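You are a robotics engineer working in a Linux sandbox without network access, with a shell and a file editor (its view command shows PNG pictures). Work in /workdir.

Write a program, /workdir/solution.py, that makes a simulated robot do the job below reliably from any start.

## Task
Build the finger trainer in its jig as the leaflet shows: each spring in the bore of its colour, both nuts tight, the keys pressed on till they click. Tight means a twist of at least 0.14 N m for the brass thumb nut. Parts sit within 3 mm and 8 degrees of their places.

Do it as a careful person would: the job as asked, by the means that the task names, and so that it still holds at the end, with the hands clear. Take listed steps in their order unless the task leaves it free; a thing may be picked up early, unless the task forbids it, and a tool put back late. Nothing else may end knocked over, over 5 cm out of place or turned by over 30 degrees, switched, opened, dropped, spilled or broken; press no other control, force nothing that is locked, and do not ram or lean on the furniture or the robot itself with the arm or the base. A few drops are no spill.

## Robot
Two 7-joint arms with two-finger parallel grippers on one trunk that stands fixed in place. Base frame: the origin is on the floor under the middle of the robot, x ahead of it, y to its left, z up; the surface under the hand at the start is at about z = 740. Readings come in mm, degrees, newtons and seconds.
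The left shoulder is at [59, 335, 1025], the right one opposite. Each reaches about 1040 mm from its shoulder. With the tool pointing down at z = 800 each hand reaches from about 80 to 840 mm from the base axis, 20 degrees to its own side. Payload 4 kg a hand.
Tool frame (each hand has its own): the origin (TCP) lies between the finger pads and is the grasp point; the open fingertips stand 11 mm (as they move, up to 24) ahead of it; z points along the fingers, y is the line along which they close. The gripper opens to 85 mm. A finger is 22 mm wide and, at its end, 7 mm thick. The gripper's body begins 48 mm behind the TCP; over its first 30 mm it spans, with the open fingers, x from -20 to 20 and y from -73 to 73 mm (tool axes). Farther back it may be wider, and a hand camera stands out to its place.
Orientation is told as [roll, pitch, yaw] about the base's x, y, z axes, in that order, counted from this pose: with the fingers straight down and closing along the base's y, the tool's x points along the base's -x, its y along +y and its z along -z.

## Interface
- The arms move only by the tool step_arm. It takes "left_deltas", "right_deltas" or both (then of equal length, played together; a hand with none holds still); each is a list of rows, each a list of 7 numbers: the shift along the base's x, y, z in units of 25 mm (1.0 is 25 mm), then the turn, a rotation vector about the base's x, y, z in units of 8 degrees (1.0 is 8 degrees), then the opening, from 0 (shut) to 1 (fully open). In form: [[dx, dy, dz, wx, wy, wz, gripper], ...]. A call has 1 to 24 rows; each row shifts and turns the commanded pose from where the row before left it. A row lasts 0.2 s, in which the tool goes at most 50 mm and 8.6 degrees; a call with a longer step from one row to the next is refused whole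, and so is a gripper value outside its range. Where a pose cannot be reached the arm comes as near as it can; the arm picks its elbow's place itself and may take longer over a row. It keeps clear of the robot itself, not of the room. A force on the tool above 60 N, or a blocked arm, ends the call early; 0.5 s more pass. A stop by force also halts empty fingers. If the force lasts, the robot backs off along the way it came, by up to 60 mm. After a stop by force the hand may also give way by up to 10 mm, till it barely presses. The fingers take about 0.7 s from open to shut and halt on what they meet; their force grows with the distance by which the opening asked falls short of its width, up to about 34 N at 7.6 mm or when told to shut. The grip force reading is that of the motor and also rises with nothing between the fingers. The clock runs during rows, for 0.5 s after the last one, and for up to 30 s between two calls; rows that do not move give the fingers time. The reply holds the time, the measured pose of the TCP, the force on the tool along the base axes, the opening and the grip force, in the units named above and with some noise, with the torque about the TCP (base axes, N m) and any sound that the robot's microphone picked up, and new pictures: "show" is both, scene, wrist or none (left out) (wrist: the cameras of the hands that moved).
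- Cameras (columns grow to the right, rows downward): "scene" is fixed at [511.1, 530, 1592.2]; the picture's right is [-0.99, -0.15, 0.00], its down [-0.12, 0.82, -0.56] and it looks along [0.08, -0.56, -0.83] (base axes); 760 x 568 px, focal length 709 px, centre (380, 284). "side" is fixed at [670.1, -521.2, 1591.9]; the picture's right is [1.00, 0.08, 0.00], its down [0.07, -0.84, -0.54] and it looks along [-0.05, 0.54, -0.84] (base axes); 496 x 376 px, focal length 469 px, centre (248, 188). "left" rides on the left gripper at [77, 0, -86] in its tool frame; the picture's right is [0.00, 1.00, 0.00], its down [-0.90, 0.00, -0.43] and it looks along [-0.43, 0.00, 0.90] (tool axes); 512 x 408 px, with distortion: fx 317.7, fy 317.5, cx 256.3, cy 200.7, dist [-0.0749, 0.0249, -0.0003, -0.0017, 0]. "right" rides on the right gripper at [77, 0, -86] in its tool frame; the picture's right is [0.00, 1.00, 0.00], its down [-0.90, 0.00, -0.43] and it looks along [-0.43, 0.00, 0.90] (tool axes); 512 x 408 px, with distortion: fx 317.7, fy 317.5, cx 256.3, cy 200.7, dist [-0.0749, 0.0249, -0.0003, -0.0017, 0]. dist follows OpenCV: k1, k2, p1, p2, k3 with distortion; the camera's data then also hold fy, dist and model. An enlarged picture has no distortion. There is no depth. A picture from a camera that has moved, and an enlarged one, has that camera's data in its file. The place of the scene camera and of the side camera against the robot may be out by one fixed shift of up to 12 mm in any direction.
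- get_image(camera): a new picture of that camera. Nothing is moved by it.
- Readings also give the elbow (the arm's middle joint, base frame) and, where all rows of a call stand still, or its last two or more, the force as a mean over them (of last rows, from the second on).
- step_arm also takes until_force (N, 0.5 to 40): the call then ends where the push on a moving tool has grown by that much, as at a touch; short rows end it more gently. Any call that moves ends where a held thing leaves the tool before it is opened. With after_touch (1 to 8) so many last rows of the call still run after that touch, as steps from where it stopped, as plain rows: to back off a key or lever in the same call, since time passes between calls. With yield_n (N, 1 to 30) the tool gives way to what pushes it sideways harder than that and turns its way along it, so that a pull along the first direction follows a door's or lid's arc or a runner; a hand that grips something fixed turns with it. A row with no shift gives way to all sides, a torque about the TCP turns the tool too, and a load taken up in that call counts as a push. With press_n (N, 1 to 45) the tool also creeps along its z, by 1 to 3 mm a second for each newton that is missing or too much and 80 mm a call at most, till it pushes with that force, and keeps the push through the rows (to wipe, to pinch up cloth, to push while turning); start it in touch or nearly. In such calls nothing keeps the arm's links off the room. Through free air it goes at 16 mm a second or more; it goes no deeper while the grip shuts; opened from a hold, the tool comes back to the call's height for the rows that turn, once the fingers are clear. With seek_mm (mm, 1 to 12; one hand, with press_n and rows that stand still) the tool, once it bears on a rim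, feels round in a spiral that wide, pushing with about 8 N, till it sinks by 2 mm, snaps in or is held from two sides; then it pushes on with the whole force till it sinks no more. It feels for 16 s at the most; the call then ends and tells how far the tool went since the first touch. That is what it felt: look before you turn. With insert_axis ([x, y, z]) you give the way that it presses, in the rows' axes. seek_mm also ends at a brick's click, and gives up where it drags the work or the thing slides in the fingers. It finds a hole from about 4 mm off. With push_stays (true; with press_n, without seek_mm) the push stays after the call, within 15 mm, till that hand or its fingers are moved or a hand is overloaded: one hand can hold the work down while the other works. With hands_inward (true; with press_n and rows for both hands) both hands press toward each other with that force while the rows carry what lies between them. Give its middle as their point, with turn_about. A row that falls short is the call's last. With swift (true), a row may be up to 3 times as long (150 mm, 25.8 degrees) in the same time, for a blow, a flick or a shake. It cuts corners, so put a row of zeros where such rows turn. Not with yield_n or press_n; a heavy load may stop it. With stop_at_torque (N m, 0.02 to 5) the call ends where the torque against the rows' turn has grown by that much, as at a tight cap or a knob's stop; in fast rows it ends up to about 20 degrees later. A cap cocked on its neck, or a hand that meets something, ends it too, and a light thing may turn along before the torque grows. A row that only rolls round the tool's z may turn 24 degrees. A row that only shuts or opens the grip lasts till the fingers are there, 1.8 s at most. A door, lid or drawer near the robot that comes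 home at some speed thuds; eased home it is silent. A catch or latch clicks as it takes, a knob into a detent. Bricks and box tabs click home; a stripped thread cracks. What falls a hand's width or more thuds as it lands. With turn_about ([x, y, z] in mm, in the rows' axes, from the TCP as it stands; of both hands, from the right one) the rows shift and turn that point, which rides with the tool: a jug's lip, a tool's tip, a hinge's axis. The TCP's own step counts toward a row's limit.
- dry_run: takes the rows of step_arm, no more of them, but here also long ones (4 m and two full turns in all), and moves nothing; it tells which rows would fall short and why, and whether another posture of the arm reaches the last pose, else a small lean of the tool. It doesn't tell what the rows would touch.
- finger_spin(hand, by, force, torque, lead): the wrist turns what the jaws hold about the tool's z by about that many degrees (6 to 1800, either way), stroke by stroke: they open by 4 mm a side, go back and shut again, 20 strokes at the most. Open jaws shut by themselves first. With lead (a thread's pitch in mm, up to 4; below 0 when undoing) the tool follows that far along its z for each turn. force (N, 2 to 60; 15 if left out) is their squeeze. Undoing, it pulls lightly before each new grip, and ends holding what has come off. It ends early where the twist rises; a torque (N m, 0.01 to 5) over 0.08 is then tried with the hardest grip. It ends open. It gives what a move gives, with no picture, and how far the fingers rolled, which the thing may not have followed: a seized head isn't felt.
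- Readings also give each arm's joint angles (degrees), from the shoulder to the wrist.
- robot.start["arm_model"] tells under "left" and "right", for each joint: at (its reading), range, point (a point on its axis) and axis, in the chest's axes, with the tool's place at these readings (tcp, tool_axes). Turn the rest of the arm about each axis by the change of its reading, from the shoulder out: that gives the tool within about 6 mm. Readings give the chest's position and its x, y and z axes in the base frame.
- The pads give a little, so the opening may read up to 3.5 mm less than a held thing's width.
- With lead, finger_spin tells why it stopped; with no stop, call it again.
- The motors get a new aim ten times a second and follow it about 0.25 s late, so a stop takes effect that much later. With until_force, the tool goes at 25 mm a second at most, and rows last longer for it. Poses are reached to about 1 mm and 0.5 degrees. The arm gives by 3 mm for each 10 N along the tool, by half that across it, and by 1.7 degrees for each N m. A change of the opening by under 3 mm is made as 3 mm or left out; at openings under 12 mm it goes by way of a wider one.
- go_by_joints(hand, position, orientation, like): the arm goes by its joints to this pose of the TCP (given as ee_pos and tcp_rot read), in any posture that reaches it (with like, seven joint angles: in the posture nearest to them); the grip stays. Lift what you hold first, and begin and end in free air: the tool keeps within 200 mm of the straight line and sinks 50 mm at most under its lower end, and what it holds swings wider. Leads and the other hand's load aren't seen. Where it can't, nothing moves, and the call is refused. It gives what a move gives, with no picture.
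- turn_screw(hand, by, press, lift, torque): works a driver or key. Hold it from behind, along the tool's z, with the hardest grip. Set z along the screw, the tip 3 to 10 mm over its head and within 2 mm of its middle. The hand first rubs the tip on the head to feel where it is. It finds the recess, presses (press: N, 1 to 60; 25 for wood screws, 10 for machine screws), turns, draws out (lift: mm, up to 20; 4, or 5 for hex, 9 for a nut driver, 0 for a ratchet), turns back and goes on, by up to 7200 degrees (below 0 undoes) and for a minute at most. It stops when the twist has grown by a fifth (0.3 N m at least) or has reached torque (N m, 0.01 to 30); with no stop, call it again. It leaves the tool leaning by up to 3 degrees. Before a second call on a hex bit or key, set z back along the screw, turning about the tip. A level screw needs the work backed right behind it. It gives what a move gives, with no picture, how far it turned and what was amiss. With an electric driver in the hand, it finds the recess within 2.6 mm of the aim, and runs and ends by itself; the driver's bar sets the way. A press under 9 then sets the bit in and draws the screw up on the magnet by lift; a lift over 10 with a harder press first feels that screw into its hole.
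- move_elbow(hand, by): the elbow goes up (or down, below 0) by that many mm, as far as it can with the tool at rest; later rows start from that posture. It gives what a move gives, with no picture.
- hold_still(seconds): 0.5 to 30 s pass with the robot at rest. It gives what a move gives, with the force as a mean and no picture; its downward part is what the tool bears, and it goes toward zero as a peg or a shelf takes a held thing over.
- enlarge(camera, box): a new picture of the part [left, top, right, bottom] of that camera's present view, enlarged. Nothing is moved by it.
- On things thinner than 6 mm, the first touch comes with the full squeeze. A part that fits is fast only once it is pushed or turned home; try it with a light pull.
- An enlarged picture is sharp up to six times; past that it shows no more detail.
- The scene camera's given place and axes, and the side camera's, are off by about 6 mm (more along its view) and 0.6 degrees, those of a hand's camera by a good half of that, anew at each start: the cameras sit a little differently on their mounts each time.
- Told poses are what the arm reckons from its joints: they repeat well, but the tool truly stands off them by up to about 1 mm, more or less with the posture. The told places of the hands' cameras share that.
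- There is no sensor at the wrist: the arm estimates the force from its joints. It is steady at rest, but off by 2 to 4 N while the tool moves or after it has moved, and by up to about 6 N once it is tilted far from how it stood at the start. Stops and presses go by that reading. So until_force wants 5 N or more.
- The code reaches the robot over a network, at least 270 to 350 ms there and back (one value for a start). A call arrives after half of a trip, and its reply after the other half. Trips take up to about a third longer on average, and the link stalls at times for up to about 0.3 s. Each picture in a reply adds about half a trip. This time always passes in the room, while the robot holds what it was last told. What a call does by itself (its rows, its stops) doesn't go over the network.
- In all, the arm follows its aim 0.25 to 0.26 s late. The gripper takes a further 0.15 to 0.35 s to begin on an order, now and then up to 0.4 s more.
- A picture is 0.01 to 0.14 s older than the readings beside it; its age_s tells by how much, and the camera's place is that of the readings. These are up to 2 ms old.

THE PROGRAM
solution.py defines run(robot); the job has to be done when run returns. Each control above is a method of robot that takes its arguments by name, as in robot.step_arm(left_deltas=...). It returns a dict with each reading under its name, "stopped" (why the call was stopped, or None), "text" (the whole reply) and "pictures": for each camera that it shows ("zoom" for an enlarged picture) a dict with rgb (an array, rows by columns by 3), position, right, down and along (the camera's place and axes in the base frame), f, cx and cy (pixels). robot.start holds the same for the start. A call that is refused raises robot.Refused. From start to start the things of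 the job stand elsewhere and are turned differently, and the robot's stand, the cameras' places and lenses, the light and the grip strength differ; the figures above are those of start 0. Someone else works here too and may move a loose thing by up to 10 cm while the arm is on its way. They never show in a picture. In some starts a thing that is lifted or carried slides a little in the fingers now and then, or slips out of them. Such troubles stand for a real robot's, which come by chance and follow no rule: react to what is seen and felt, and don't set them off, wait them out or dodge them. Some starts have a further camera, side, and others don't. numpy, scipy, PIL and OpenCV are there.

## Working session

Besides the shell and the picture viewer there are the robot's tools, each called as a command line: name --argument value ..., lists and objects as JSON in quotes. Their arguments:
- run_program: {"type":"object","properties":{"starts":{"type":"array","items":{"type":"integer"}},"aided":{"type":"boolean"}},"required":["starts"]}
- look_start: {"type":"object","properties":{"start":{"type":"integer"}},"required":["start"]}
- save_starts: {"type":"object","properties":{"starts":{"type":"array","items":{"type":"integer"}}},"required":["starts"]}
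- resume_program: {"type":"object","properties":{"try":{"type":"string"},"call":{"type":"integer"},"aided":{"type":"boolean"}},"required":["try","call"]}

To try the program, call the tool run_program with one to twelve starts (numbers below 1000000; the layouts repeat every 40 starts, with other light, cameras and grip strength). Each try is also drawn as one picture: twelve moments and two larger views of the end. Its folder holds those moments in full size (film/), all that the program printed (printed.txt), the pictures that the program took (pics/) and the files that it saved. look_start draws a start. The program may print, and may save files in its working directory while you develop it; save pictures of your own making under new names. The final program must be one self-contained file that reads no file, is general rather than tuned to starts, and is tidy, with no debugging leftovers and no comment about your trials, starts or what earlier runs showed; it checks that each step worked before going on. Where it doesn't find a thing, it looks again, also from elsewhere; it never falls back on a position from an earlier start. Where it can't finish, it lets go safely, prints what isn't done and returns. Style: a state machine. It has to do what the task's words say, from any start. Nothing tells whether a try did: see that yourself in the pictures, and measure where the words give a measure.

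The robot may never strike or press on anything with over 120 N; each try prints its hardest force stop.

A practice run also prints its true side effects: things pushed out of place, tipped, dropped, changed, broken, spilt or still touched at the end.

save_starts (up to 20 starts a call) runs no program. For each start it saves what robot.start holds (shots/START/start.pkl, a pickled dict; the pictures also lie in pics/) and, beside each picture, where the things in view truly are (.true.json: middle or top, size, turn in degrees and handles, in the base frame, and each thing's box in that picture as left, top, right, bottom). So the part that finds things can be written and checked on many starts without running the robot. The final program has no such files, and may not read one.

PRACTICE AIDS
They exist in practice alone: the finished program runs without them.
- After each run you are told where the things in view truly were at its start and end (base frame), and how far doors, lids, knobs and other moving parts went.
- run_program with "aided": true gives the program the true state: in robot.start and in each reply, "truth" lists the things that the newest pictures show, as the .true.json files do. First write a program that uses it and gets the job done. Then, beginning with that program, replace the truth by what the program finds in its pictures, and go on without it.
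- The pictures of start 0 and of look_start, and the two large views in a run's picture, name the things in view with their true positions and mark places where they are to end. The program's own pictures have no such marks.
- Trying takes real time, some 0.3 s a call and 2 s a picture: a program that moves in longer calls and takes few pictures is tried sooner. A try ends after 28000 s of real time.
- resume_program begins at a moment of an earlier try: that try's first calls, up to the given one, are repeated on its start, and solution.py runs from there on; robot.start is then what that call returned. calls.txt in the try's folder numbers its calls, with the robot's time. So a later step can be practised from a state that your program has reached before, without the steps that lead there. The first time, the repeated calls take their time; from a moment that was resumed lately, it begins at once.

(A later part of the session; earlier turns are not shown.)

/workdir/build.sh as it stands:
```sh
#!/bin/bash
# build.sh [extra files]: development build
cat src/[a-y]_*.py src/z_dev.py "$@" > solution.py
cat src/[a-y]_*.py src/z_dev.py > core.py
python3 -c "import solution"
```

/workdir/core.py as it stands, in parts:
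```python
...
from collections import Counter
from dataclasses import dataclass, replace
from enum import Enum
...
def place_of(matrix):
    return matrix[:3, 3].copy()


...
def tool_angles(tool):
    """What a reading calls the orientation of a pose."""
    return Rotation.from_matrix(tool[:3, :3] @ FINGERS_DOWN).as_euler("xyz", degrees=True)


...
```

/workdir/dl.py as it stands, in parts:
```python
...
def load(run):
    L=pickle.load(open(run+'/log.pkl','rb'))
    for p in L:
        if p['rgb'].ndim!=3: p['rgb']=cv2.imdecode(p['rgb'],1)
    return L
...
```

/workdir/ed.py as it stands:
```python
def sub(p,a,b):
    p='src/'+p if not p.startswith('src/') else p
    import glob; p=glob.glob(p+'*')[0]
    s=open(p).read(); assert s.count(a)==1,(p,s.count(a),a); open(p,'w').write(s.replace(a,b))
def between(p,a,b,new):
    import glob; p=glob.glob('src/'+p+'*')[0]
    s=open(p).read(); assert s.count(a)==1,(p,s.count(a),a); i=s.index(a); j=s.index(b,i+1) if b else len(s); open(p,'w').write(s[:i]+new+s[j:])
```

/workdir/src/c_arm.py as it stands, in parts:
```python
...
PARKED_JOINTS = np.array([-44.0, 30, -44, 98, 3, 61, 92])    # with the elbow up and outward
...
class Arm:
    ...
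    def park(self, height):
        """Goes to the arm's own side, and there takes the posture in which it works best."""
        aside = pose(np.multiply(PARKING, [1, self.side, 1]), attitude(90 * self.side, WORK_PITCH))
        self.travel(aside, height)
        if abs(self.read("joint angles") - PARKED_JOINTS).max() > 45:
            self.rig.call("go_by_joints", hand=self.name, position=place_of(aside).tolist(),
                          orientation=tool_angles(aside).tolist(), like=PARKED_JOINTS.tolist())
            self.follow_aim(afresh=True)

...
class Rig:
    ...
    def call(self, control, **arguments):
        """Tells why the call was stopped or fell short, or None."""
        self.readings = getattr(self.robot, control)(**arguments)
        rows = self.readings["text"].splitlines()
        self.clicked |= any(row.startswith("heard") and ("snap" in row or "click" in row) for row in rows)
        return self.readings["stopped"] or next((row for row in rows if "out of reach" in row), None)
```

run_program --starts '[1045,3002,3001,3036,3027,3003]' --aided true

```text
start 1045: the program ran to its end; ended at 127 s after 71 calls; force stops 0; side effects: none; picture: runs/056_start1045/film.png
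truly, at the start (base frame, mm): black trainer frame middle [829.0, 143.0, 775.0], turned -104.0 degrees; silver guide plate middle [826.0, -163.0, 755.0], turned -73.0 degrees; yellow spring middle [713.0, 270.0, 776.0], turned -67.0 degrees; white plunger middle [624.0, 342.0, 765.0], turned -67.0 degrees; red spring middle [674.0, 363.0, 776.0], turned -67.0 degrees; white plunger middle [644.0, 295.0, 765.0], turned -67.0 degrees; green spring middle [732.0, 224.0, 776.0], turned -67.0 degrees; white plunger middle [663.0, 249.0, 765.0], turned -67.0 degrees; blue spring middle [694.0, 316.0, 776.0], turned -67.0 degrees; white plunger middle [683.0, 203.0, 765.0], turned -67.0 degrees; teal finger key middle [670.0, -165.0, 747.0], turned -88.0 degrees; teal finger key middle [559.0, -188.0, 747.0], turned -93.0 degrees; teal finger key middle [681.0, -236.0, 747.0], turned -56.0 degrees; teal finger key middle [617.0, -151.0, 747.0], turned -55.0 degrees; brass thumb nut middle [568.0, -260.0, 752.0], turned -95.0 degrees; brass thumb nut middle [671.0, -300.0, 752.0], turned -102.0 degrees
truly, at the end (base frame, mm): black trainer frame middle [701.0, -1.0, 785.0], turned -90.0 degrees; silver guide plate middle [826.0, -163.0, 755.0], turned -73.0 degrees; yellow spring middle [713.0, 270.0, 776.0], turned -67.0 degrees; white plunger middle [624.0, 342.0, 765.0], turned -67.0 degrees; red spring middle [674.0, 363.0, 776.0], turned -67.0 degrees; white plunger middle [644.0, 295.0, 765.0], turned -67.0 degrees; green spring middle [732.0, 224.0, 776.0], turned -67.0 degrees; white plunger middle [663.0, 249.0, 765.0], turned -67.0 degrees; blue spring middle [701.0, -33.0, 778.0], turned -68.0 degrees; white plunger middle [683.0, 203.0, 765.0], turned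 -67.0 degrees; teal finger key middle [670.0, -165.0, 747.0], turned -88.0 degrees; teal finger key middle [559.0, -188.0, 747.0], turned -93.0 degrees; teal finger key middle [681.0, -236.0, 747.0], turned -56.0 degrees; teal finger key middle [617.0, -151.0, 747.0], turned -55.0 degrees; brass thumb nut middle [568.0, -260.0, 752.0], turned -95.0 degrees; brass thumb nut middle [671.0, -300.0, 752.0], turned -102.0 degrees
The finger trainer is built.
 | sim 126s real 140s calls 71

start 3002: the program ran to its end; ended at 99 s after 56 calls; force stops 0; side effects: none; picture: runs/056_start3002/film.png
truly, at the start (base frame, mm): black trainer frame middle [801.0, 72.0, 775.0], turned -121.0 degrees; silver guide plate middle [849.0, -106.0, 755.0], turned -58.0 degrees; yellow spring middle [617.0, 152.0, 776.0], turned -111.0 degrees; white plunger middle [602.0, 265.0, 765.0], turned -111.0 degrees; red spring middle [653.0, 245.0, 776.0], turned -111.0 degrees; white plunger middle [584.0, 218.0, 765.0], turned -111.0 degrees; green spring middle [598.0, 105.0, 776.0], turned -111.0 degrees; white plunger middle [566.0, 171.0, 765.0], turned -111.0 degrees; blue spring middle [635.0, 198.0, 776.0], turned -111.0 degrees; white plunger middle [548.0, 125.0, 765.0], turned -111.0 degrees; teal finger key middle [638.0, -126.0, 747.0], turned -88.0 degrees; teal finger key middle [556.0, -236.0, 747.0], turned -76.0 degrees; teal finger key middle [674.0, -130.0, 747.0], turned -89.0 degrees; teal finger key middle [739.0, -241.0, 747.0], turned -120.0 degrees; brass thumb nut middle [571.0, -192.0, 752.0], turned -75.0 degrees; brass thumb nut middle [729.0, -306.0, 752.0], turned -124.0 degrees
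truly, at the end (base frame, mm): black trainer frame middle [700.0, 0.0, 785.0], turned -90.0 degrees; silver guide plate middle [849.0, -106.0, 755.0], turned -58.0 degrees; yellow spring middle [617.0, 152.0, 776.0], turned -111.0 degrees; white plunger middle [602.0, 265.0, 765.0], turned -111.0 degrees; red spring middle [653.0, 245.0, 776.0], turned -111.0 degrees; white plunger middle [584.0, 218.0, 765.0], turned -111.0 degrees; green spring middle [598.0, 105.0, 776.0], turned -111.0 degrees; white plunger middle [566.0, 171.0, 765.0], turned -111.0 degrees; blue spring middle [700.0, -33.0, 778.0], turned -110.0 degrees; white plunger middle [548.0, 125.0, 765.0], turned -111.0 degrees; teal finger key middle [638.0, -126.0, 747.0], turned -88.0 degrees; teal finger key middle [556.0, -236.0, 747.0], turned -76.0 degrees; teal finger key middle [674.0, -130.0, 747.0], turned -89.0 degrees; teal finger key middle [739.0, -241.0, 747.0], turned -120.0 degrees; brass thumb nut middle [571.0, -192.0, 752.0], turned -75.0 degrees; brass thumb nut middle [729.0, -306.0, 752.0], turned -124.0 degrees
The finger trainer is built.
 | sim 98s real 114s calls 56

start 3001: the program ran to its end; ended at 107 s after 63 calls; force stops 0; side effects: none; picture: runs/056_start3001/film.png
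truly, at the start (base frame, mm): black trainer frame middle [816.0, 66.0, 775.0], turned -94.0 degrees; silver guide plate middle [861.0, -123.0, 755.0], turned -95.0 degrees; yellow spring middle [703.0, 231.0, 776.0], turned -51.0 degrees; white plunger middle [599.0, 276.0, 765.0], turned -51.0 degrees; red spring middle [641.0, 310.0, 776.0], turned -51.0 degrees; white plunger middle [630.0, 237.0, 765.0], turned -51.0 degrees; green spring middle [735.0, 192.0, 776.0], turned -51.0 degrees; white plunger middle [661.0, 198.0, 765.0], turned -51.0 degrees; blue spring middle [672.0, 270.0, 776.0], turned -51.0 degrees; white plunger middle [692.0, 159.0, 765.0], turned -51.0 degrees; teal finger key middle [670.0, -182.0, 747.0], turned -75.0 degrees; teal finger key middle [581.0, -123.0, 747.0], turned -69.0 degrees; teal finger key middle [646.0, -57.0, 747.0], turned -101.0 degrees; teal finger key middle [797.0, -212.0, 747.0], turned -75.0 degrees; brass thumb nut middle [535.0, -237.0, 752.0], turned -67.0 degrees; brass thumb nut middle [771.0, -340.0, 752.0], turned -112.0 degrees
truly, at the end (base frame, mm): black trainer frame middle [699.0, 0.0, 785.0], turned -90.0 degrees; silver guide plate middle [861.0, -123.0, 755.0], turned -95.0 degrees; yellow spring middle [703.0, 231.0, 776.0], turned -51.0 degrees; white plunger middle [599.0, 276.0, 765.0], turned -51.0 degrees; red spring middle [641.0, 310.0, 776.0], turned -51.0 degrees; white plunger middle [630.0, 237.0, 765.0], turned -51.0 degrees; green spring middle [735.0, 192.0, 776.0], turned -51.0 degrees; white plunger middle [661.0, 198.0, 765.0], turned -51.0 degrees; blue spring middle [700.0, -33.0, 778.0], turned -51.0 degrees; white plunger middle [692.0, 159.0, 765.0], turned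 -51.0 degrees; teal finger key middle [670.0, -182.0, 747.0], turned -75.0 degrees; teal finger key middle [581.0, -123.0, 747.0], turned -69.0 degrees; teal finger key middle [646.0, -57.0, 747.0], turned -101.0 degrees; teal finger key middle [797.0, -212.0, 747.0], turned -75.0 degrees; brass thumb nut middle [535.0, -237.0, 752.0], turned -67.0 degrees; brass thumb nut middle [771.0, -340.0, 752.0], turned -112.0 degrees
The finger trainer is built.
 | sim 106s real 125s calls 63

start 3036: the program ran to its end; ended at 102 s after 62 calls; force stops 0; side effects: none; picture: runs/056_start3036/film.png
truly, at the start (base frame, mm): black trainer frame middle [820.0, 158.0, 775.0], turned -107.0 degrees; silver guide plate middle [800.0, -55.0, 755.0], turned -106.0 degrees; yellow spring middle [692.0, 253.0, 776.0], turned -86.0 degrees; white plunger middle [631.0, 349.0, 765.0], turned -86.0 degrees; red spring middle [685.0, 353.0, 776.0], turned -86.0 degrees; white plunger middle [635.0, 299.0, 765.0], turned -86.0 degrees; green spring middle [696.0, 204.0, 776.0], turned -86.0 degrees; white plunger middle [638.0, 249.0, 765.0], turned -86.0 degrees; blue spring middle [689.0, 303.0, 776.0], turned -86.0 degrees; white plunger middle [642.0, 199.0, 765.0], turned -86.0 degrees; teal finger key middle [532.0, -147.0, 747.0], turned -120.0 degrees; teal finger key middle [674.0, -148.0, 747.0], turned -85.0 degrees; teal finger key middle [616.0, -111.0, 747.0], turned -128.0 degrees; teal finger key middle [757.0, -224.0, 747.0], turned -101.0 degrees; brass thumb nut middle [588.0, -264.0, 752.0], turned -62.0 degrees; brass thumb nut middle [643.0, -284.0, 752.0], turned -88.0 degrees
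truly, at the end (base frame, mm): black trainer frame middle [701.0, -1.0, 785.0], turned -90.0 degrees; silver guide plate middle [800.0, -55.0, 755.0], turned -106.0 degrees; yellow spring middle [692.0, 253.0, 776.0], turned -86.0 degrees; white plunger middle [631.0, 349.0, 765.0], turned -86.0 degrees; red spring middle [685.0, 353.0, 776.0], turned -86.0 degrees; white plunger middle [635.0, 299.0, 765.0], turned -86.0 degrees; green spring middle [696.0, 204.0, 776.0], turned -86.0 degrees; white plunger middle [638.0, 249.0, 765.0], turned -86.0 degrees; blue spring middle [701.0, -34.0, 778.0], turned -85.0 degrees; white plunger middle [642.0, 199.0, 765.0], turned -86.0 degrees; teal finger key middle [532.0, -147.0, 747.0], turned -120.0 degrees; teal finger key middle [674.0, -148.0, 747.0], turned -85.0 degrees; teal finger key middle [616.0, -111.0, 747.0], turned -128.0 degrees; teal finger key middle [757.0, -224.0, 747.0], turned -101.0 degrees; brass thumb nut middle [588.0, -264.0, 752.0], turned -62.0 degrees; brass thumb nut middle [643.0, -284.0, 752.0], turned -88.0 degrees
The finger trainer is built.
 | sim 102s real 117s calls 62

start 3027: the program ran to its end; ended at 117 s after 68 calls; force stops 0; side effects: none; picture: runs/056_start3027/film.png
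truly, at the start (base frame, mm): black trainer frame middle [835.0, 95.0, 775.0], turned -107.0 degrees; silver guide plate middle [802.0, -171.0, 755.0], turned -76.0 degrees; yellow spring middle [732.0, 279.0, 776.0], turned -100.0 degrees; white plunger middle [697.0, 388.0, 765.0], turned -100.0 degrees; red spring middle [750.0, 378.0, 776.0], turned -100.0 degrees; white plunger middle [688.0, 338.0, 765.0], turned -100.0 degrees; green spring middle [723.0, 230.0, 776.0], turned -100.0 degrees; white plunger middle [679.0, 289.0, 765.0], turned -100.0 degrees; blue spring middle [741.0, 329.0, 776.0], turned -100.0 degrees; white plunger middle [670.0, 240.0, 765.0], turned -100.0 degrees; teal finger key middle [599.0, -69.0, 747.0], turned -67.0 degrees; teal finger key middle [606.0, -107.0, 747.0], turned -93.0 degrees; teal finger key middle [671.0, -207.0, 747.0], turned -63.0 degrees; teal finger key middle [727.0, -184.0, 747.0], turned -71.0 degrees; brass thumb nut middle [576.0, -180.0, 752.0], turned -56.0 degrees; brass thumb nut middle [726.0, -311.0, 752.0], turned -120.0 degrees
truly, at the end (base frame, mm): black trainer frame middle [700.0, 0.0, 785.0], turned -90.0 degrees; silver guide plate middle [802.0, -171.0, 755.0], turned -76.0 degrees; yellow spring middle [732.0, 279.0, 776.0], turned -100.0 degrees; white plunger middle [697.0, 388.0, 765.0], turned -100.0 degrees; red spring middle [750.0, 378.0, 776.0], turned -100.0 degrees; white plunger middle [688.0, 338.0, 765.0], turned -100.0 degrees; green spring middle [723.0, 230.0, 776.0], turned -100.0 degrees; white plunger middle [679.0, 289.0, 765.0], turned -100.0 degrees; blue spring middle [700.0, -33.0, 778.0], turned -101.0 degrees; white plunger middle [670.0, 240.0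, 765.0], turned -100.0 degrees; teal finger key middle [599.0, -69.0, 747.0], turned -67.0 degrees; teal finger key middle [606.0, -107.0, 747.0], turned -93.0 degrees; teal finger key middle [671.0, -207.0, 747.0], turned -63.0 degrees; teal finger key middle [727.0, -184.0, 747.0], turned -71.0 degrees; brass thumb nut middle [576.0, -180.0, 752.0], turned -56.0 degrees; brass thumb nut middle [726.0, -311.0, 752.0], turned -120.0 degrees
The finger trainer is built.
 | sim 117s real 133s calls 68

start 3003: the program ran to its end; ended at 114 s after 70 calls; force stops 0; side effects: none; picture: runs/056_start3003/film.png
truly, at the start (base frame, mm): black trainer frame middle [857.0, 64.0, 775.0], turned -96.0 degrees; silver guide plate middle [773.0, -55.0, 755.0], turned -99.0 degrees; yellow spring middle [671.0, 288.0, 776.0], turned -60.0 degrees; white plunger middle [574.0, 348.0, 765.0], turned -60.0 degrees; red spring middle [621.0, 375.0, 776.0], turned -60.0 degrees; white plunger middle [599.0, 305.0, 765.0], turned -60.0 degrees; green spring middle [696.0, 245.0, 776.0], turned -60.0 degrees; white plunger middle [624.0, 262.0, 765.0], turned -60.0 degrees; blue spring middle [646.0, 332.0, 776.0], turned -60.0 degrees; white plunger middle [649.0, 218.0, 765.0], turned -60.0 degrees; teal finger key middle [601.0, -145.0, 747.0], turned -103.0 degrees; teal finger key middle [595.0, -274.0, 747.0], turned -120.0 degrees; teal finger key middle [646.0, -173.0, 747.0], turned -80.0 degrees; teal finger key middle [696.0, -182.0, 747.0], turned -63.0 degrees; brass thumb nut middle [767.0, -227.0, 752.0], turned -53.0 degrees; brass thumb nut middle [591.0, -317.0, 752.0], turned -100.0 degrees
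truly, at the end (base frame, mm): black trainer frame middle [701.0, 0.0, 785.0], turned -90.0 degrees; silver guide plate middle [773.0, -55.0, 755.0], turned -99.0 degrees; yellow spring middle [671.0, 288.0, 776.0], turned -60.0 degrees; white plunger middle [574.0, 348.0, 765.0], turned -60.0 degrees; red spring middle [621.0, 375.0, 776.0], turned -60.0 degrees; white plunger middle [599.0, 305.0, 765.0], turned -60.0 degrees; green spring middle [696.0, 245.0, 776.0], turned -60.0 degrees; white plunger middle [624.0, 262.0, 765.0], turned -60.0 degrees; blue spring middle [701.0, -33.0, 778.0], turned -71.0 degrees; white plunger middle [649.0, 218.0, 765.0], turned -60.0 degrees; teal finger key middle [601.0, -145.0, 747.0], turned -103.0 degrees; teal finger key middle [595.0, -274.0, 747.0], turned -120.0 degrees; teal finger key middle [646.0, -173.0, 747.0], turned -80.0 degrees; teal finger key middle [696.0, -182.0, 747.0], turned -63.0 degrees; brass thumb nut middle [767.0, -227.0, 752.0], turned -53.0 degrees; brass thumb nut middle [591.0, -317.0, 752.0], turned -100.0 degrees
The finger trainer is built.
 | sim 113s real 133s calls 70
```

```bash
cd /workdir; for s in 1045 3002 3001 3036 3027 3003; do echo == $s; grep "^  #\|REFUSED" runs/056_start$s/trace.txt | grep " l " | sed 's/F\[[^]]*\]//; s/{[^}]*}//' | awk 'NR<=7 || /go_by/ || /4[78][0-9]\.[0-9], 3[34][0-9]\./' | cut -c1-240; done; grep -c "out of reach\|REFUSED" runs/056*/trace.txt
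```

```text
== 1045
  #7 13.7 l  15x [   2.9   78.6 -116.2]  -> [479.3, 340.3, 950.2] [-0.1, 17.9, 90.0]  w85.3 J[119, -45, 102, 100, 29, 66, 68] E[212, 581, 1327]  
  #8 21.9 l go_by_joints   -> [480.3, 340.3, 949.5] [-0.1, 18.0, 90.1]  w85.3 J[-43, 30, -43, 98, 2, 61, 93] E[205, 476, 1392]  
  #9 23.0 l  1x [0. 0. 0.]  -> [480.3, 340.3, 949.6] [-0.1, 17.9, 90.1]  w85.3 J[-43, 30, -43, 98, 2, 61, 93] E[205, 476, 1392]  
  #12 26.1 l  1x [0. 0. 0.]  -> [480.3, 340.3, 950.0] [-0.1, 18.0, 90.1]  w22.3 J[-43, 30, -43, 98, 2, 61, 93] E[205, 476, 1392]  
  #14 30.7 l  10x [ 209.  -220.6   14.2]  -> [688.9, 119.7, 963.9] [0.2, 17.9, 90.1]  w22.3 J[0, 55, -34, 44, 10, 81, 70] E[401, 339, 1271]  
  #16 32.8 l  3x [  9.2 -24.5 -40. ]  -> [698.2, 94.9, 924.6] [0.2, 17.9, 90.1]  w22.3 J[2, 58, -33, 43, 11, 77, 69] E[416, 323, 1250]  
  #19 37.3 l  7x [ -9.  194.5  39.1]  -> [688.8, 290.0, 963.7] [0.1, 18.0, 90.1]  w22.3 J[-17, 53, -34, 47, 9, 84, 84] E[379, 433, 1279]  
  #38 71.0 l  14x [-170.2  272.9   78.8]  -> [481.4, 339.9, 950.9] [-0.1, 17.9, 90.0]  w29.9 J[-49, 34, -55, 97, 11, 62, 84] E[205, 512, 1375]  
  #71 126.3 l  15x [-218.7  358.3   62.7]  -> [481.6, 339.9, 950.8] [-0.3, 17.9, 90.0]  w30.2 J[-50, 34, -55, 97, 11, 61, 84] E[204, 513, 1375]  
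== 3002
  #7 13.4 l  15x [   7.3   72.5 -128.1]  -> [479.6, 340.8, 949.5] [-0.1, 18.2, 89.9]  w85.0 J[118, -48, 99, 100, 32, 68, 65] E[216, 596, 1312]  
  #8 21.6 l go_by_joints   -> [479.5, 340.2, 949.5] [-0.2, 17.7, 89.9]  w85.0 J[-43, 30, -43, 98, 3, 61, 92] E[204, 476, 1392]  
  #9 22.6 l  1x [0. 0. 0.]  -> [479.5, 340.1, 949.6] [-0.2, 17.7, 89.9]  w85.0 J[-43, 30, -43, 98, 3, 61, 92] E[204, 476, 1392]  
  #12 25.5 l  1x [0. 0. 0.]  -> [480.0, 340.2, 949.8] [-0.1, 18.2, 90.0]  w22.4 J[-44, 30, -44, 98, 2, 61, 93] E[205, 478, 1391]  
  #14 30.1 l  11x [ 210.8 -224.8   14.4]  -> [691.1, 115.1, 963.8] [0.3, 18.2, 90.0]  w22.4 J[0, 55, -34, 42, 10, 81, 69] E[404, 336, 1267]  
  #16 32.1 l  3x [  8.6 -23.9 -39.9]  -> [699.6, 91.2, 923.7] [0.3, 18.2, 90.0]  w22.4 J[2, 59, -33, 42, 11, 77, 69] E[418, 321, 1246]  
  #19 36.0 l  4x [47.1 66.8  1.1]  -> [746.4, 158.8, 925.2] [0.2, 18.1, 90.2]  w22.4 J[1, 66, -32, 24, 11, 89, 76] E[443, 332, 1198]  
  #56 98.5 l  15x [-218.3  358.5   62.1]  -> [480.0, 340.5, 949.8] [-0.1, 18.1, 89.8]  w30.4 J[-46, 32, -48, 98, 6, 61, 90] E[205, 492, 1385]  
== 3001
  #7 15.6 l  24x [-35.9   8.8 -26.7]  -> [499.8, 336.0, 964.8] [0.0, 12.1, -175.1]  w85.1 J[5, 15, 7, 107, -1, 46, -3] E[167, 326, 1432]  
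  #8 19.4 l  14x [-19.5   4.8 -14.4]  -> [479.6, 341.9, 950.6] [0.1, 18.1, 90.1]  w85.1 J[-26, 24, -16, 98, -12, 62, 107] E[213, 412, 1408]  
  #9 20.4 l  1x [0. 0. 0.]  -> [479.6, 341.6, 950.7] [0.1, 18.1, 90.2]  w85.1 J[-26, 24, -16, 98, -12, 62, 107] E[213, 411, 1408]  
  #12 23.8 l  1x [0. 0. 0.]  -> [479.6, 341.6, 950.7] [0.1, 18.1, 90.2]  w22.1 J[-26, 24, -16, 98, -12, 62, 107] E[213, 411, 1408]  
  #14 28.3 l  11x [ 212.2 -224.5   11.4]  -> [691.4, 117.0, 960.9] [0.2, 18.0, 90.2]  w22.1 J[6, 52, -14, 44, -6, 80, 77] E[392, 302, 1282]  
  #16 30.4 l  3x [ 11.5 -23.6 -39.8]  -> [702.8, 93.5, 920.9] [0.0, 18.0, 89.7]  w22.1 J[8, 57, -14, 42, -6, 77, 76] E[408, 288, 1258]  
  #19 34.5 l  4x [42.6 64.6 -0.6]  -> [745.3, 158.7, 920.8] [0.0, 18.1, 89.7]  w22.1 J[3, 64, -14, 26, -6, 88, 81] E[437, 313, 1211]  
  #63 106.5 l  15x [-221.5  358.2   63.2]  -> [478.5, 340.4, 950.2] [0.1, 18.0, 90.1]  w30.0 J[-33, 26, -26, 98, -8, 61, 102] E[208, 433, 1405]  
== 3036
  #7 15.2 l  24x [-23.3 -10.4 -36.7]  -> [491.1, 346.8, 971.0] [0.1, 11.9, -175.3]  w85.2 J[0, 13, 3, 107, 0, 47, -2] E[157, 335, 1434]  
  #8 18.9 l  14x [-12.6  -5.7 -19.9]  -> [478.4, 342.2, 951.5] [-0.2, 18.0, 90.0]  w85.2 J[-28, 24, -19, 98, -11, 62, 106] E[209, 417, 1409]  
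  #9 19.9 l  1x [0. 0. 0.]  -> [478.5, 342.2, 951.4] [-0.2, 18.0, 90.0]  w85.2 J[-28, 24, -19, 98, -11, 62, 106] E[209, 417, 1409]  
  #12 22.8 l  1x [0. 0. 0.]  -> [478.5, 342.2, 951.5] [-0.2, 18.0, 90.0]  w21.6 J[-28, 24, -19, 98, -11, 62, 106] E[209, 417, 1409]  
  #14 27.5 l  11x [ 210.5 -224.4   10.7]  -> [689.3, 117.2, 962.0] [0.1, 17.9, 90.0]  w21.6 J[5, 52, -16, 44, -4, 80, 76] E[391, 307, 1283]  
  #16 29.5 l  3x [ 10.5 -26.1 -40. ]  -> [700.3, 90.8, 921.6] [0.1, 17.9, 90.0]  w21.6 J[7, 56, -16, 43, -4, 77, 75] E[407, 291, 1259]  
  #19 33.7 l  7x [-10.6 196.1  39.7]  -> [689.8, 288.3, 962.2] [0.0, 18.0, 90.1]  w21.6 J[-11, 51, -18, 48, -4, 83, 90] E[378, 400, 1292]  
  #62 101.8 l  15x [-220.2  361.1   63.6]  -> [479.2, 341.5, 948.5] [-0.3, 17.9, 89.9]  w30.4 J[-36, 27, -31, 98, -5, 60, 100] E[207, 445, 1402]  
== 3027
  #7 14.9 l  24x [ 122.5 -162.8  -77.1]  -> [413.8, 427.8, 991.5] [0.0, 11.7, -175.4]  w85.3 J[-34, 5, -18, 114, -2, 50, 13] E[83, 353, 1444]  
  #8 18.6 l  14x [ 66.3 -88.2 -41.7]  -> [480.0, 339.3, 950.6] [-0.1, 18.1, 89.5]  w85.3 J[-41, 29, -39, 98, 0, 61, 96] E[206, 465, 1396]  
  #9 19.6 l  1x [0. 0. 0.]  -> [479.8, 339.5, 950.7] [-0.1, 18.1, 89.6]  w85.3 J[-41, 29, -39, 98, 0, 61, 96] E[206, 465, 1396]  
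  #12 22.8 l  1x [0. 0. 0.]  -> [479.8, 339.5, 950.6] [-0.1, 18.1, 89.6]  w21.6 J[-41, 29, -39, 98, 0, 61, 96] E[206, 465, 1396]  
  #14 27.2 l  11x [ 208.6 -224.5   13.6]  -> [688.6, 114.8, 964.4] [0.2, 18.0, 90.2]  w21.6 J[1, 54, -31, 44, 7, 80, 70] E[399, 331, 1274]  
  #16 29.2 l  3x [  9.7 -25.8 -40.1]  -> [698.5, 89.7, 924.8] [0.2, 18.0, 90.2]  w21.6 J[3, 58, -30, 43, 8, 77, 69] E[414, 315, 1251]  
  #19 33.7 l  7x [ -9.8 195.8  39.2]  -> [688.7, 285.4, 963.4] [0.1, 18.1, 90.2]  w21.6 J[-16, 53, -32, 47, 6, 83, 85] E[379, 426, 1282]  
  #38 66.7 l  15x [-171.8  273.9   70.2]  -> [480.6, 339.4, 950.6] [0.1, 18.0, 90.2]  w30.0 J[-48, 33, -52, 97, 9, 62, 86] E[205, 504, 1380]  
  #68 117.3 l  15x [-219.4  357.2   62.9]  -> [479.2, 338.9, 950.5] [0.2, 17.9, 90.3]  w30.0 J[-49, 33, -54, 98, 10, 62, 85] E[204, 506, 1379]  
== 3003
  #7 13.1 l  15x [  57.1  158.5 -134.3]  -> [480.0, 340.5, 949.3] [0.3, 18.0, 90.4]  w85.1 J[-24, 24, -14, 98, -13, 62, 108] E[215, 406, 1408]  
  #8 14.2 l  1x [0. 0. 0.]  -> [480.1, 340.3, 949.6] [0.2, 18.0, 90.3]  w85.1 J[-24, 24, -14, 98, -13, 62, 108] E[215, 406, 1409]  
  #11 16.9 l  1x [0. 0. 0.]  -> [480.1, 340.3, 949.5] [0.3, 18.0, 90.3]  w22.4 J[-24, 24, -14, 98, -13, 62, 108] E[215, 406, 1409]  
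  #13 21.5 l  10x [ 209.7 -220.7   16.8]  -> [689.6, 119.4, 966.1] [-0.2, 18.0, 89.6]  w22.4 J[6, 52, -13, 44, -8, 81, 78] E[388, 301, 1287]  
  #15 23.5 l  3x [ 11.6 -25.1 -39.9]  -> [701.2, 94.0, 926.3] [-0.2, 18.0, 89.6]  w22.4 J[8, 56, -12, 43, -7, 77, 77] E[404, 286, 1262]  
  #18 27.3 l  4x [40.7 68.7 -0.5]  -> [742.1, 162.7, 926.4] [-0.2, 18.1, 89.7]  w22.4 J[3, 62, -12, 28, -7, 87, 82] E[432, 315, 1220]  
  #21 33.2 l  15x [114.3 -31.7 -92.1]  -> [856.2, 131.5, 834.7] [0.0, 30.1, 173.9]  w30.4 J[21, 63, 16, 49, -13, 39, -3] E[412, 198, 1214]  
  #39 62.3 l  8x [-210.    50.4  -15.8]  -> [478.5, 338.8, 949.3] [-0.2, 17.9, 90.1]  w30.0 J[-35, 26, -30, 98, -6, 61, 100] E[207, 440, 1404]  
  #70 113.4 l  15x [-221.5  357.7   67.1]  -> [479.4, 339.8, 950.1] [-0.4, 18.1, 89.9]  w30.4 J[-36, 26, -31, 98, -6, 61, 100] E[206, 443, 1403]  
runs/056_start1045/trace.txt:0
runs/056_start3001/trace.txt:0
runs/056_start3002/trace.txt:0
runs/056_start3003/trace.txt:0
runs/056_start3027/trace.txt:0
runs/056_start3036/trace.txt:0
```

View /workdir/runs/056_start1045/film.png

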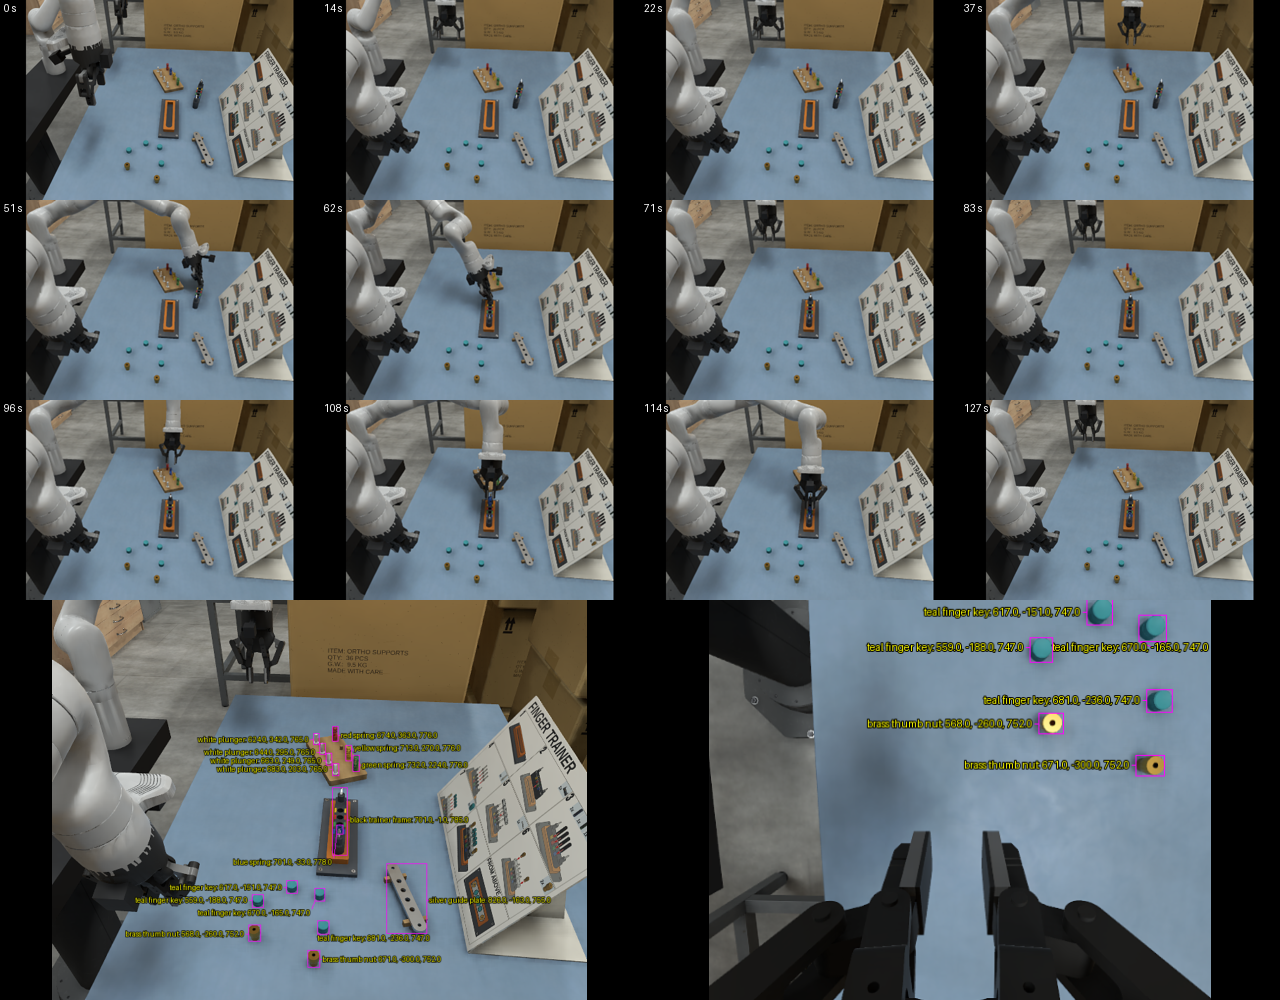

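```bash
cd /workdir; python3 - <<'E'
from ed import *
sub('c_', '''            self.rig.call("go_by_joints", hand=self.name, position=place_of(aside).tolist(),
                          orientation=tool_angles(aside).tolist(), like=PARKED_JOINTS.tolist())
''', '''            with suppress(self.rig.robot.Refused):
                self.rig.call("go_by_joints", hand=self.name, position=place_of(aside).tolist(),
                              orientation=tool_angles(aside).tolist(), like=PARKED_JOINTS.tolist())
''')
sub('a_', 'from dataclasses', 'from contextlib import suppress\nfrom dataclasses')
E
df -h /workdir | tail -1; du -sh runs shots
```

```text
/dev/vda        252G   11G   71G  13% /
8.4G	runs
442M	shots
```

save_starts --starts '[3040,3041,3042,3043,3044,3045,3046,3047,3048,3049,3050,3051,3052,3053,3054,3055,3056,3057,3058,3059]'

```text
shots/3040: start.pkl, pics/000_scene.true.json, pics/000_right.true.json, pics/000_left.true.json, pics/000_side.true.json
shots/3041: start.pkl, pics/000_scene.true.json, pics/000_right.true.json, pics/000_left.true.json, pics/000_side.true.json
shots/3042: start.pkl, pics/000_scene.true.json, pics/000_right.true.json, pics/000_left.true.json, pics/000_side.true.json
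shots/3043: start.pkl, pics/000_scene.true.json, pics/000_right.true.json, pics/000_left.true.json, pics/000_side.true.json
shots/3044: start.pkl, pics/000_scene.true.json, pics/000_right.true.json, pics/000_left.true.json, pics/000_side.true.json
shots/3045: start.pkl, pics/000_scene.true.json, pics/000_right.true.json, pics/000_left.true.json, pics/000_side.true.json
shots/3046: start.pkl, pics/000_scene.true.json, pics/000_right.true.json, pics/000_left.true.json, pics/000_side.true.json
shots/3047: start.pkl, pics/000_scene.true.json, pics/000_right.true.json, pics/000_left.true.json, pics/000_side.true.json
shots/3048: start.pkl, pics/000_scene.true.json, pics/000_right.true.json, pics/000_left.true.json, pics/000_side.true.json
shots/3049: start.pkl, pics/000_scene.true.json, pics/000_right.true.json, pics/000_left.true.json, pics/000_side.true.json
shots/3050: start.pkl, pics/000_scene.true.json, pics/000_right.true.json, pics/000_left.true.json, pics/000_side.true.json
shots/3051: start.pkl, pics/000_scene.true.json, pics/000_right.true.json, pics/000_left.true.json, pics/000_side.true.json
shots/3052: start.pkl, pics/000_scene.true.json, pics/000_right.true.json, pics/000_left.true.json, pics/000_side.true.json
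shots/3053: start.pkl, pics/000_scene.true.json, pics/000_right.true.json, pics/000_left.true.json, pics/000_side.true.json
shots/3054: start.pkl, pics/000_scene.true.json, pics/000_right.true.json, pics/000_left.true.json, pics/000_side.true.json
shots/3055: start.pkl, pics/000_scene.true.json, pics/000_right.true.json, pics/000_left.true.json, pics/000_side.true.json
shots/3056: start.pkl, pics/000_scene.true.json, pics/000_right.true.json, pics/000_left.true.json, pics/000_side.true.json
shots/3057: start.pkl, pics/000_scene.true.json, pics/000_right.true.json, pics/000_left.true.json, pics/000_side.true.json
shots/3058: start.pkl, pics/000_scene.true.json, pics/000_right.true.json, pics/000_left.true.json, pics/000_side.true.json
shots/3059: start.pkl, pics/000_scene.true.json, pics/000_right.true.json, pics/000_left.true.json, pics/000_side.true.json
```

save_starts --starts '[3060,3061,3062,3063,3064,3065,3066,3067,3068,3069,3070,3071,3072,3073,3074,3075,3076,3077,3078,3079]'

```text
shots/3060: start.pkl, pics/000_scene.true.json, pics/000_right.true.json, pics/000_left.true.json, pics/000_side.true.json
shots/3061: start.pkl, pics/000_scene.true.json, pics/000_right.true.json, pics/000_left.true.json, pics/000_side.true.json
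shots/3062: start.pkl, pics/000_scene.true.json, pics/000_right.true.json, pics/000_left.true.json, pics/000_side.true.json
shots/3063: start.pkl, pics/000_scene.true.json, pics/000_right.true.json, pics/000_left.true.json, pics/000_side.true.json
shots/3064: start.pkl, pics/000_scene.true.json, pics/000_right.true.json, pics/000_left.true.json, pics/000_side.true.json
shots/3065: start.pkl, pics/000_scene.true.json, pics/000_right.true.json, pics/000_left.true.json, pics/000_side.true.json
shots/3066: start.pkl, pics/000_scene.true.json, pics/000_right.true.json, pics/000_left.true.json, pics/000_side.true.json
shots/3067: start.pkl, pics/000_scene.true.json, pics/000_right.true.json, pics/000_left.true.json, pics/000_side.true.json
shots/3068: start.pkl, pics/000_scene.true.json, pics/000_right.true.json, pics/000_left.true.json, pics/000_side.true.json
shots/3069: start.pkl, pics/000_scene.true.json, pics/000_right.true.json, pics/000_left.true.json, pics/000_side.true.json
shots/3070: start.pkl, pics/000_scene.true.json, pics/000_right.true.json, pics/000_left.true.json, pics/000_side.true.json
shots/3071: start.pkl, pics/000_scene.true.json, pics/000_right.true.json, pics/000_left.true.json, pics/000_side.true.json
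shots/3072: start.pkl, pics/000_scene.true.json, pics/000_right.true.json, pics/000_left.true.json, pics/000_side.true.json
shots/3073: start.pkl, pics/000_scene.true.json, pics/000_right.true.json, pics/000_left.true.json, pics/000_side.true.json
shots/3074: start.pkl, pics/000_scene.true.json, pics/000_right.true.json, pics/000_left.true.json, pics/000_side.true.json
shots/3075: start.pkl, pics/000_scene.true.json, pics/000_right.true.json, pics/000_left.true.json, pics/000_side.true.json
shots/3076: start.pkl, pics/000_scene.true.json, pics/000_right.true.json, pics/000_left.true.json, pics/000_side.true.json
shots/3077: start.pkl, pics/000_scene.true.json, pics/000_right.true.json, pics/000_left.true.json, pics/000_side.true.json
shots/3078: start.pkl, pics/000_scene.true.json, pics/000_right.true.json, pics/000_left.true.json, pics/000_side.true.json
shots/3079: start.pkl, pics/000_scene.true.json, pics/000_right.true.json, pics/000_left.true.json, pics/000_side.true.json
```

save_starts --starts '[3080,3081,3082,3083,3084,3085,3086,3087,3088,3089,3090,3091,3092,3093,3094,3095,3096,3097,3098,3099]'

```text
shots/3080: start.pkl, pics/000_scene.true.json, pics/000_right.true.json, pics/000_left.true.json, pics/000_side.true.json
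shots/3081: start.pkl, pics/000_scene.true.json, pics/000_right.true.json, pics/000_left.true.json, pics/000_side.true.json
shots/3082: start.pkl, pics/000_scene.true.json, pics/000_right.true.json, pics/000_left.true.json, pics/000_side.true.json
shots/3083: start.pkl, pics/000_scene.true.json, pics/000_right.true.json, pics/000_left.true.json, pics/000_side.true.json
shots/3084: start.pkl, pics/000_scene.true.json, pics/000_right.true.json, pics/000_left.true.json, pics/000_side.true.json
shots/3085: start.pkl, pics/000_scene.true.json, pics/000_right.true.json, pics/000_left.true.json, pics/000_side.true.json
shots/3086: start.pkl, pics/000_scene.true.json, pics/000_right.true.json, pics/000_left.true.json, pics/000_side.true.json
shots/3087: start.pkl, pics/000_scene.true.json, pics/000_right.true.json, pics/000_left.true.json, pics/000_side.true.json
shots/3088: start.pkl, pics/000_scene.true.json, pics/000_right.true.json, pics/000_left.true.json, pics/000_side.true.json
shots/3089: start.pkl, pics/000_scene.true.json, pics/000_right.true.json, pics/000_left.true.json, pics/000_side.true.json
shots/3090: start.pkl, pics/000_scene.true.json, pics/000_right.true.json, pics/000_left.true.json, pics/000_side.true.json
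shots/3091: start.pkl, pics/000_scene.true.json, pics/000_right.true.json, pics/000_left.true.json, pics/000_side.true.json
shots/3092: start.pkl, pics/000_scene.true.json, pics/000_right.true.json, pics/000_left.true.json, pics/000_side.true.json
shots/3093: start.pkl, pics/000_scene.true.json, pics/000_right.true.json, pics/000_left.true.json, pics/000_side.true.json
shots/3094: start.pkl, pics/000_scene.true.json, pics/000_right.true.json, pics/000_left.true.json, pics/000_side.true.json
shots/3095: start.pkl, pics/000_scene.true.json, pics/000_right.true.json, pics/000_left.true.json, pics/000_side.true.json
shots/3096: start.pkl, pics/000_scene.true.json, pics/000_right.true.json, pics/000_left.true.json, pics/000_side.true.json
shots/3097: start.pkl, pics/000_scene.true.json, pics/000_right.true.json, pics/000_left.true.json, pics/000_side.true.json
shots/3098: start.pkl, pics/000_scene.true.json, pics/000_right.true.json, pics/000_left.true.json, pics/000_side.true.json
shots/3099: start.pkl, pics/000_scene.true.json, pics/000_right.true.json, pics/000_left.true.json, pics/000_side.true.json
```

```bash
cd /workdir; python3 - <<'E'
import pickle,glob,numpy as np
ref=np.array([-18,28,-48,83,21,80,146])
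lo=[]
for n in range(3001,3100):
    s=pickle.load(open(f'shots/{n}/start.pkl','rb'))
    lo.append(s['left_ee_pos']+s['right_ee_pos']+s['left_tcp_rot']+s['right_tcp_rot'])
    if any(abs(np.array(s[h+'_joint angles'])-ref).max()>45 for h in('left','right')):
        print(n,n%40,[round(j) for j in s['left_joint angles']],[round(j) for j in s['left_ee_pos']],[round(j) for j in s['right_joint angles']],[round(j) for j in s['right_ee_pos']])
lo=np.array(lo); print(lo.min(0),lo.max(0))
E
```

```text
3001 1 [30, 30, 47, 86, -22, 74, -161] [535, 326, 991] [-10, 18, -46, 87, 13, 80, 144] [427, -171, 1066]
3002 2 [139, -46, 79, 85, 46, 101, 127] [473, 268, 1078] [-12, 33, -48, 85, 26, 73, 141] [510, -186, 982]
3009 9 [141, -48, 84, 90, 48, 94, 125] [481, 253, 1030] [-13, 33, -51, 83, 26, 76, 140] [509, -190, 997]
3027 27 [-46, 6, 3, 96, 0, 78, -131] [291, 591, 1069] [12, 21, -27, 78, 9, 84, 142] [447, -105, 1074]
3036 36 [23, 25, 40, 87, -16, 74, -161] [516, 356, 1007] [2, 34, -39, 72, 21, 81, 141] [528, -129, 1022]
3044 4 [-49, 25, 0, 85, 0, 70, -132] [376, 682, 989] [1, 33, -40, 72, 20, 82, 142] [526, -136, 1030]
3045 5 [23, 32, 46, 79, -23, 78, -157] [556, 360, 1005] [-7, 19, -44, 87, 13, 79, 142] [431, -161, 1057]
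3049 9 [140, -46, 83, 88, 46, 96, 127] [477, 261, 1051] [-3, 33, -40, 79, 22, 75, 141] [522, -154, 992]
3055 15 [32, 32, 57, 82, -27, 80, -155] [542, 342, 1011] [-9, 18, -46, 83, 13, 84, 144] [429, -166, 1089]
3067 27 [-52, 6, -4, 95, 0, 80, -132] [291, 592, 1079] [2, 33, -34, 79, 18, 74, 143] [524, -142, 985]
3079 39 [-52, 6, -4, 97, 0, 77, -133] [295, 587, 1062] [-7, 19, -44, 83, 13, 84, 142] [433, -156, 1083]
3083 3 [24, 31, 45, 84, -22, 74, -157] [547, 356, 983] [-23, 32, -63, 82, 29, 83, 140] [497, -220, 1038]
3088 8 [132, -45, 78, 90, 44, 98, 129] [457, 294, 1067] [2, 21, -36, 84, 12, 79, 141] [441, -131, 1051]
3091 11 [38, 36, 63, 85, -32, 79, -153] [540, 318, 990] [-7, 33, -45, 80, 23, 76, 141] [516, -169, 1000]
[ 2.912e+02  1.509e+02  9.829e+02  4.129e+02 -2.463e+02  9.825e+02
 -2.000e-01 -2.000e-01 -3.000e-01 -1.000e-01 -2.000e-01 -2.000e-01] [ 5.5610e+02  6.8180e+02  1.0914e+03  5.2990e+02 -9.8300e+01  1.0919e+03
  1.0000e-01  1.0000e-01  2.0000e-01  3.0000e-01  1.0000e-01  2.0000e-01]
```

```bash
cd /workdir; ./build.sh
```

```text
(no output)
```

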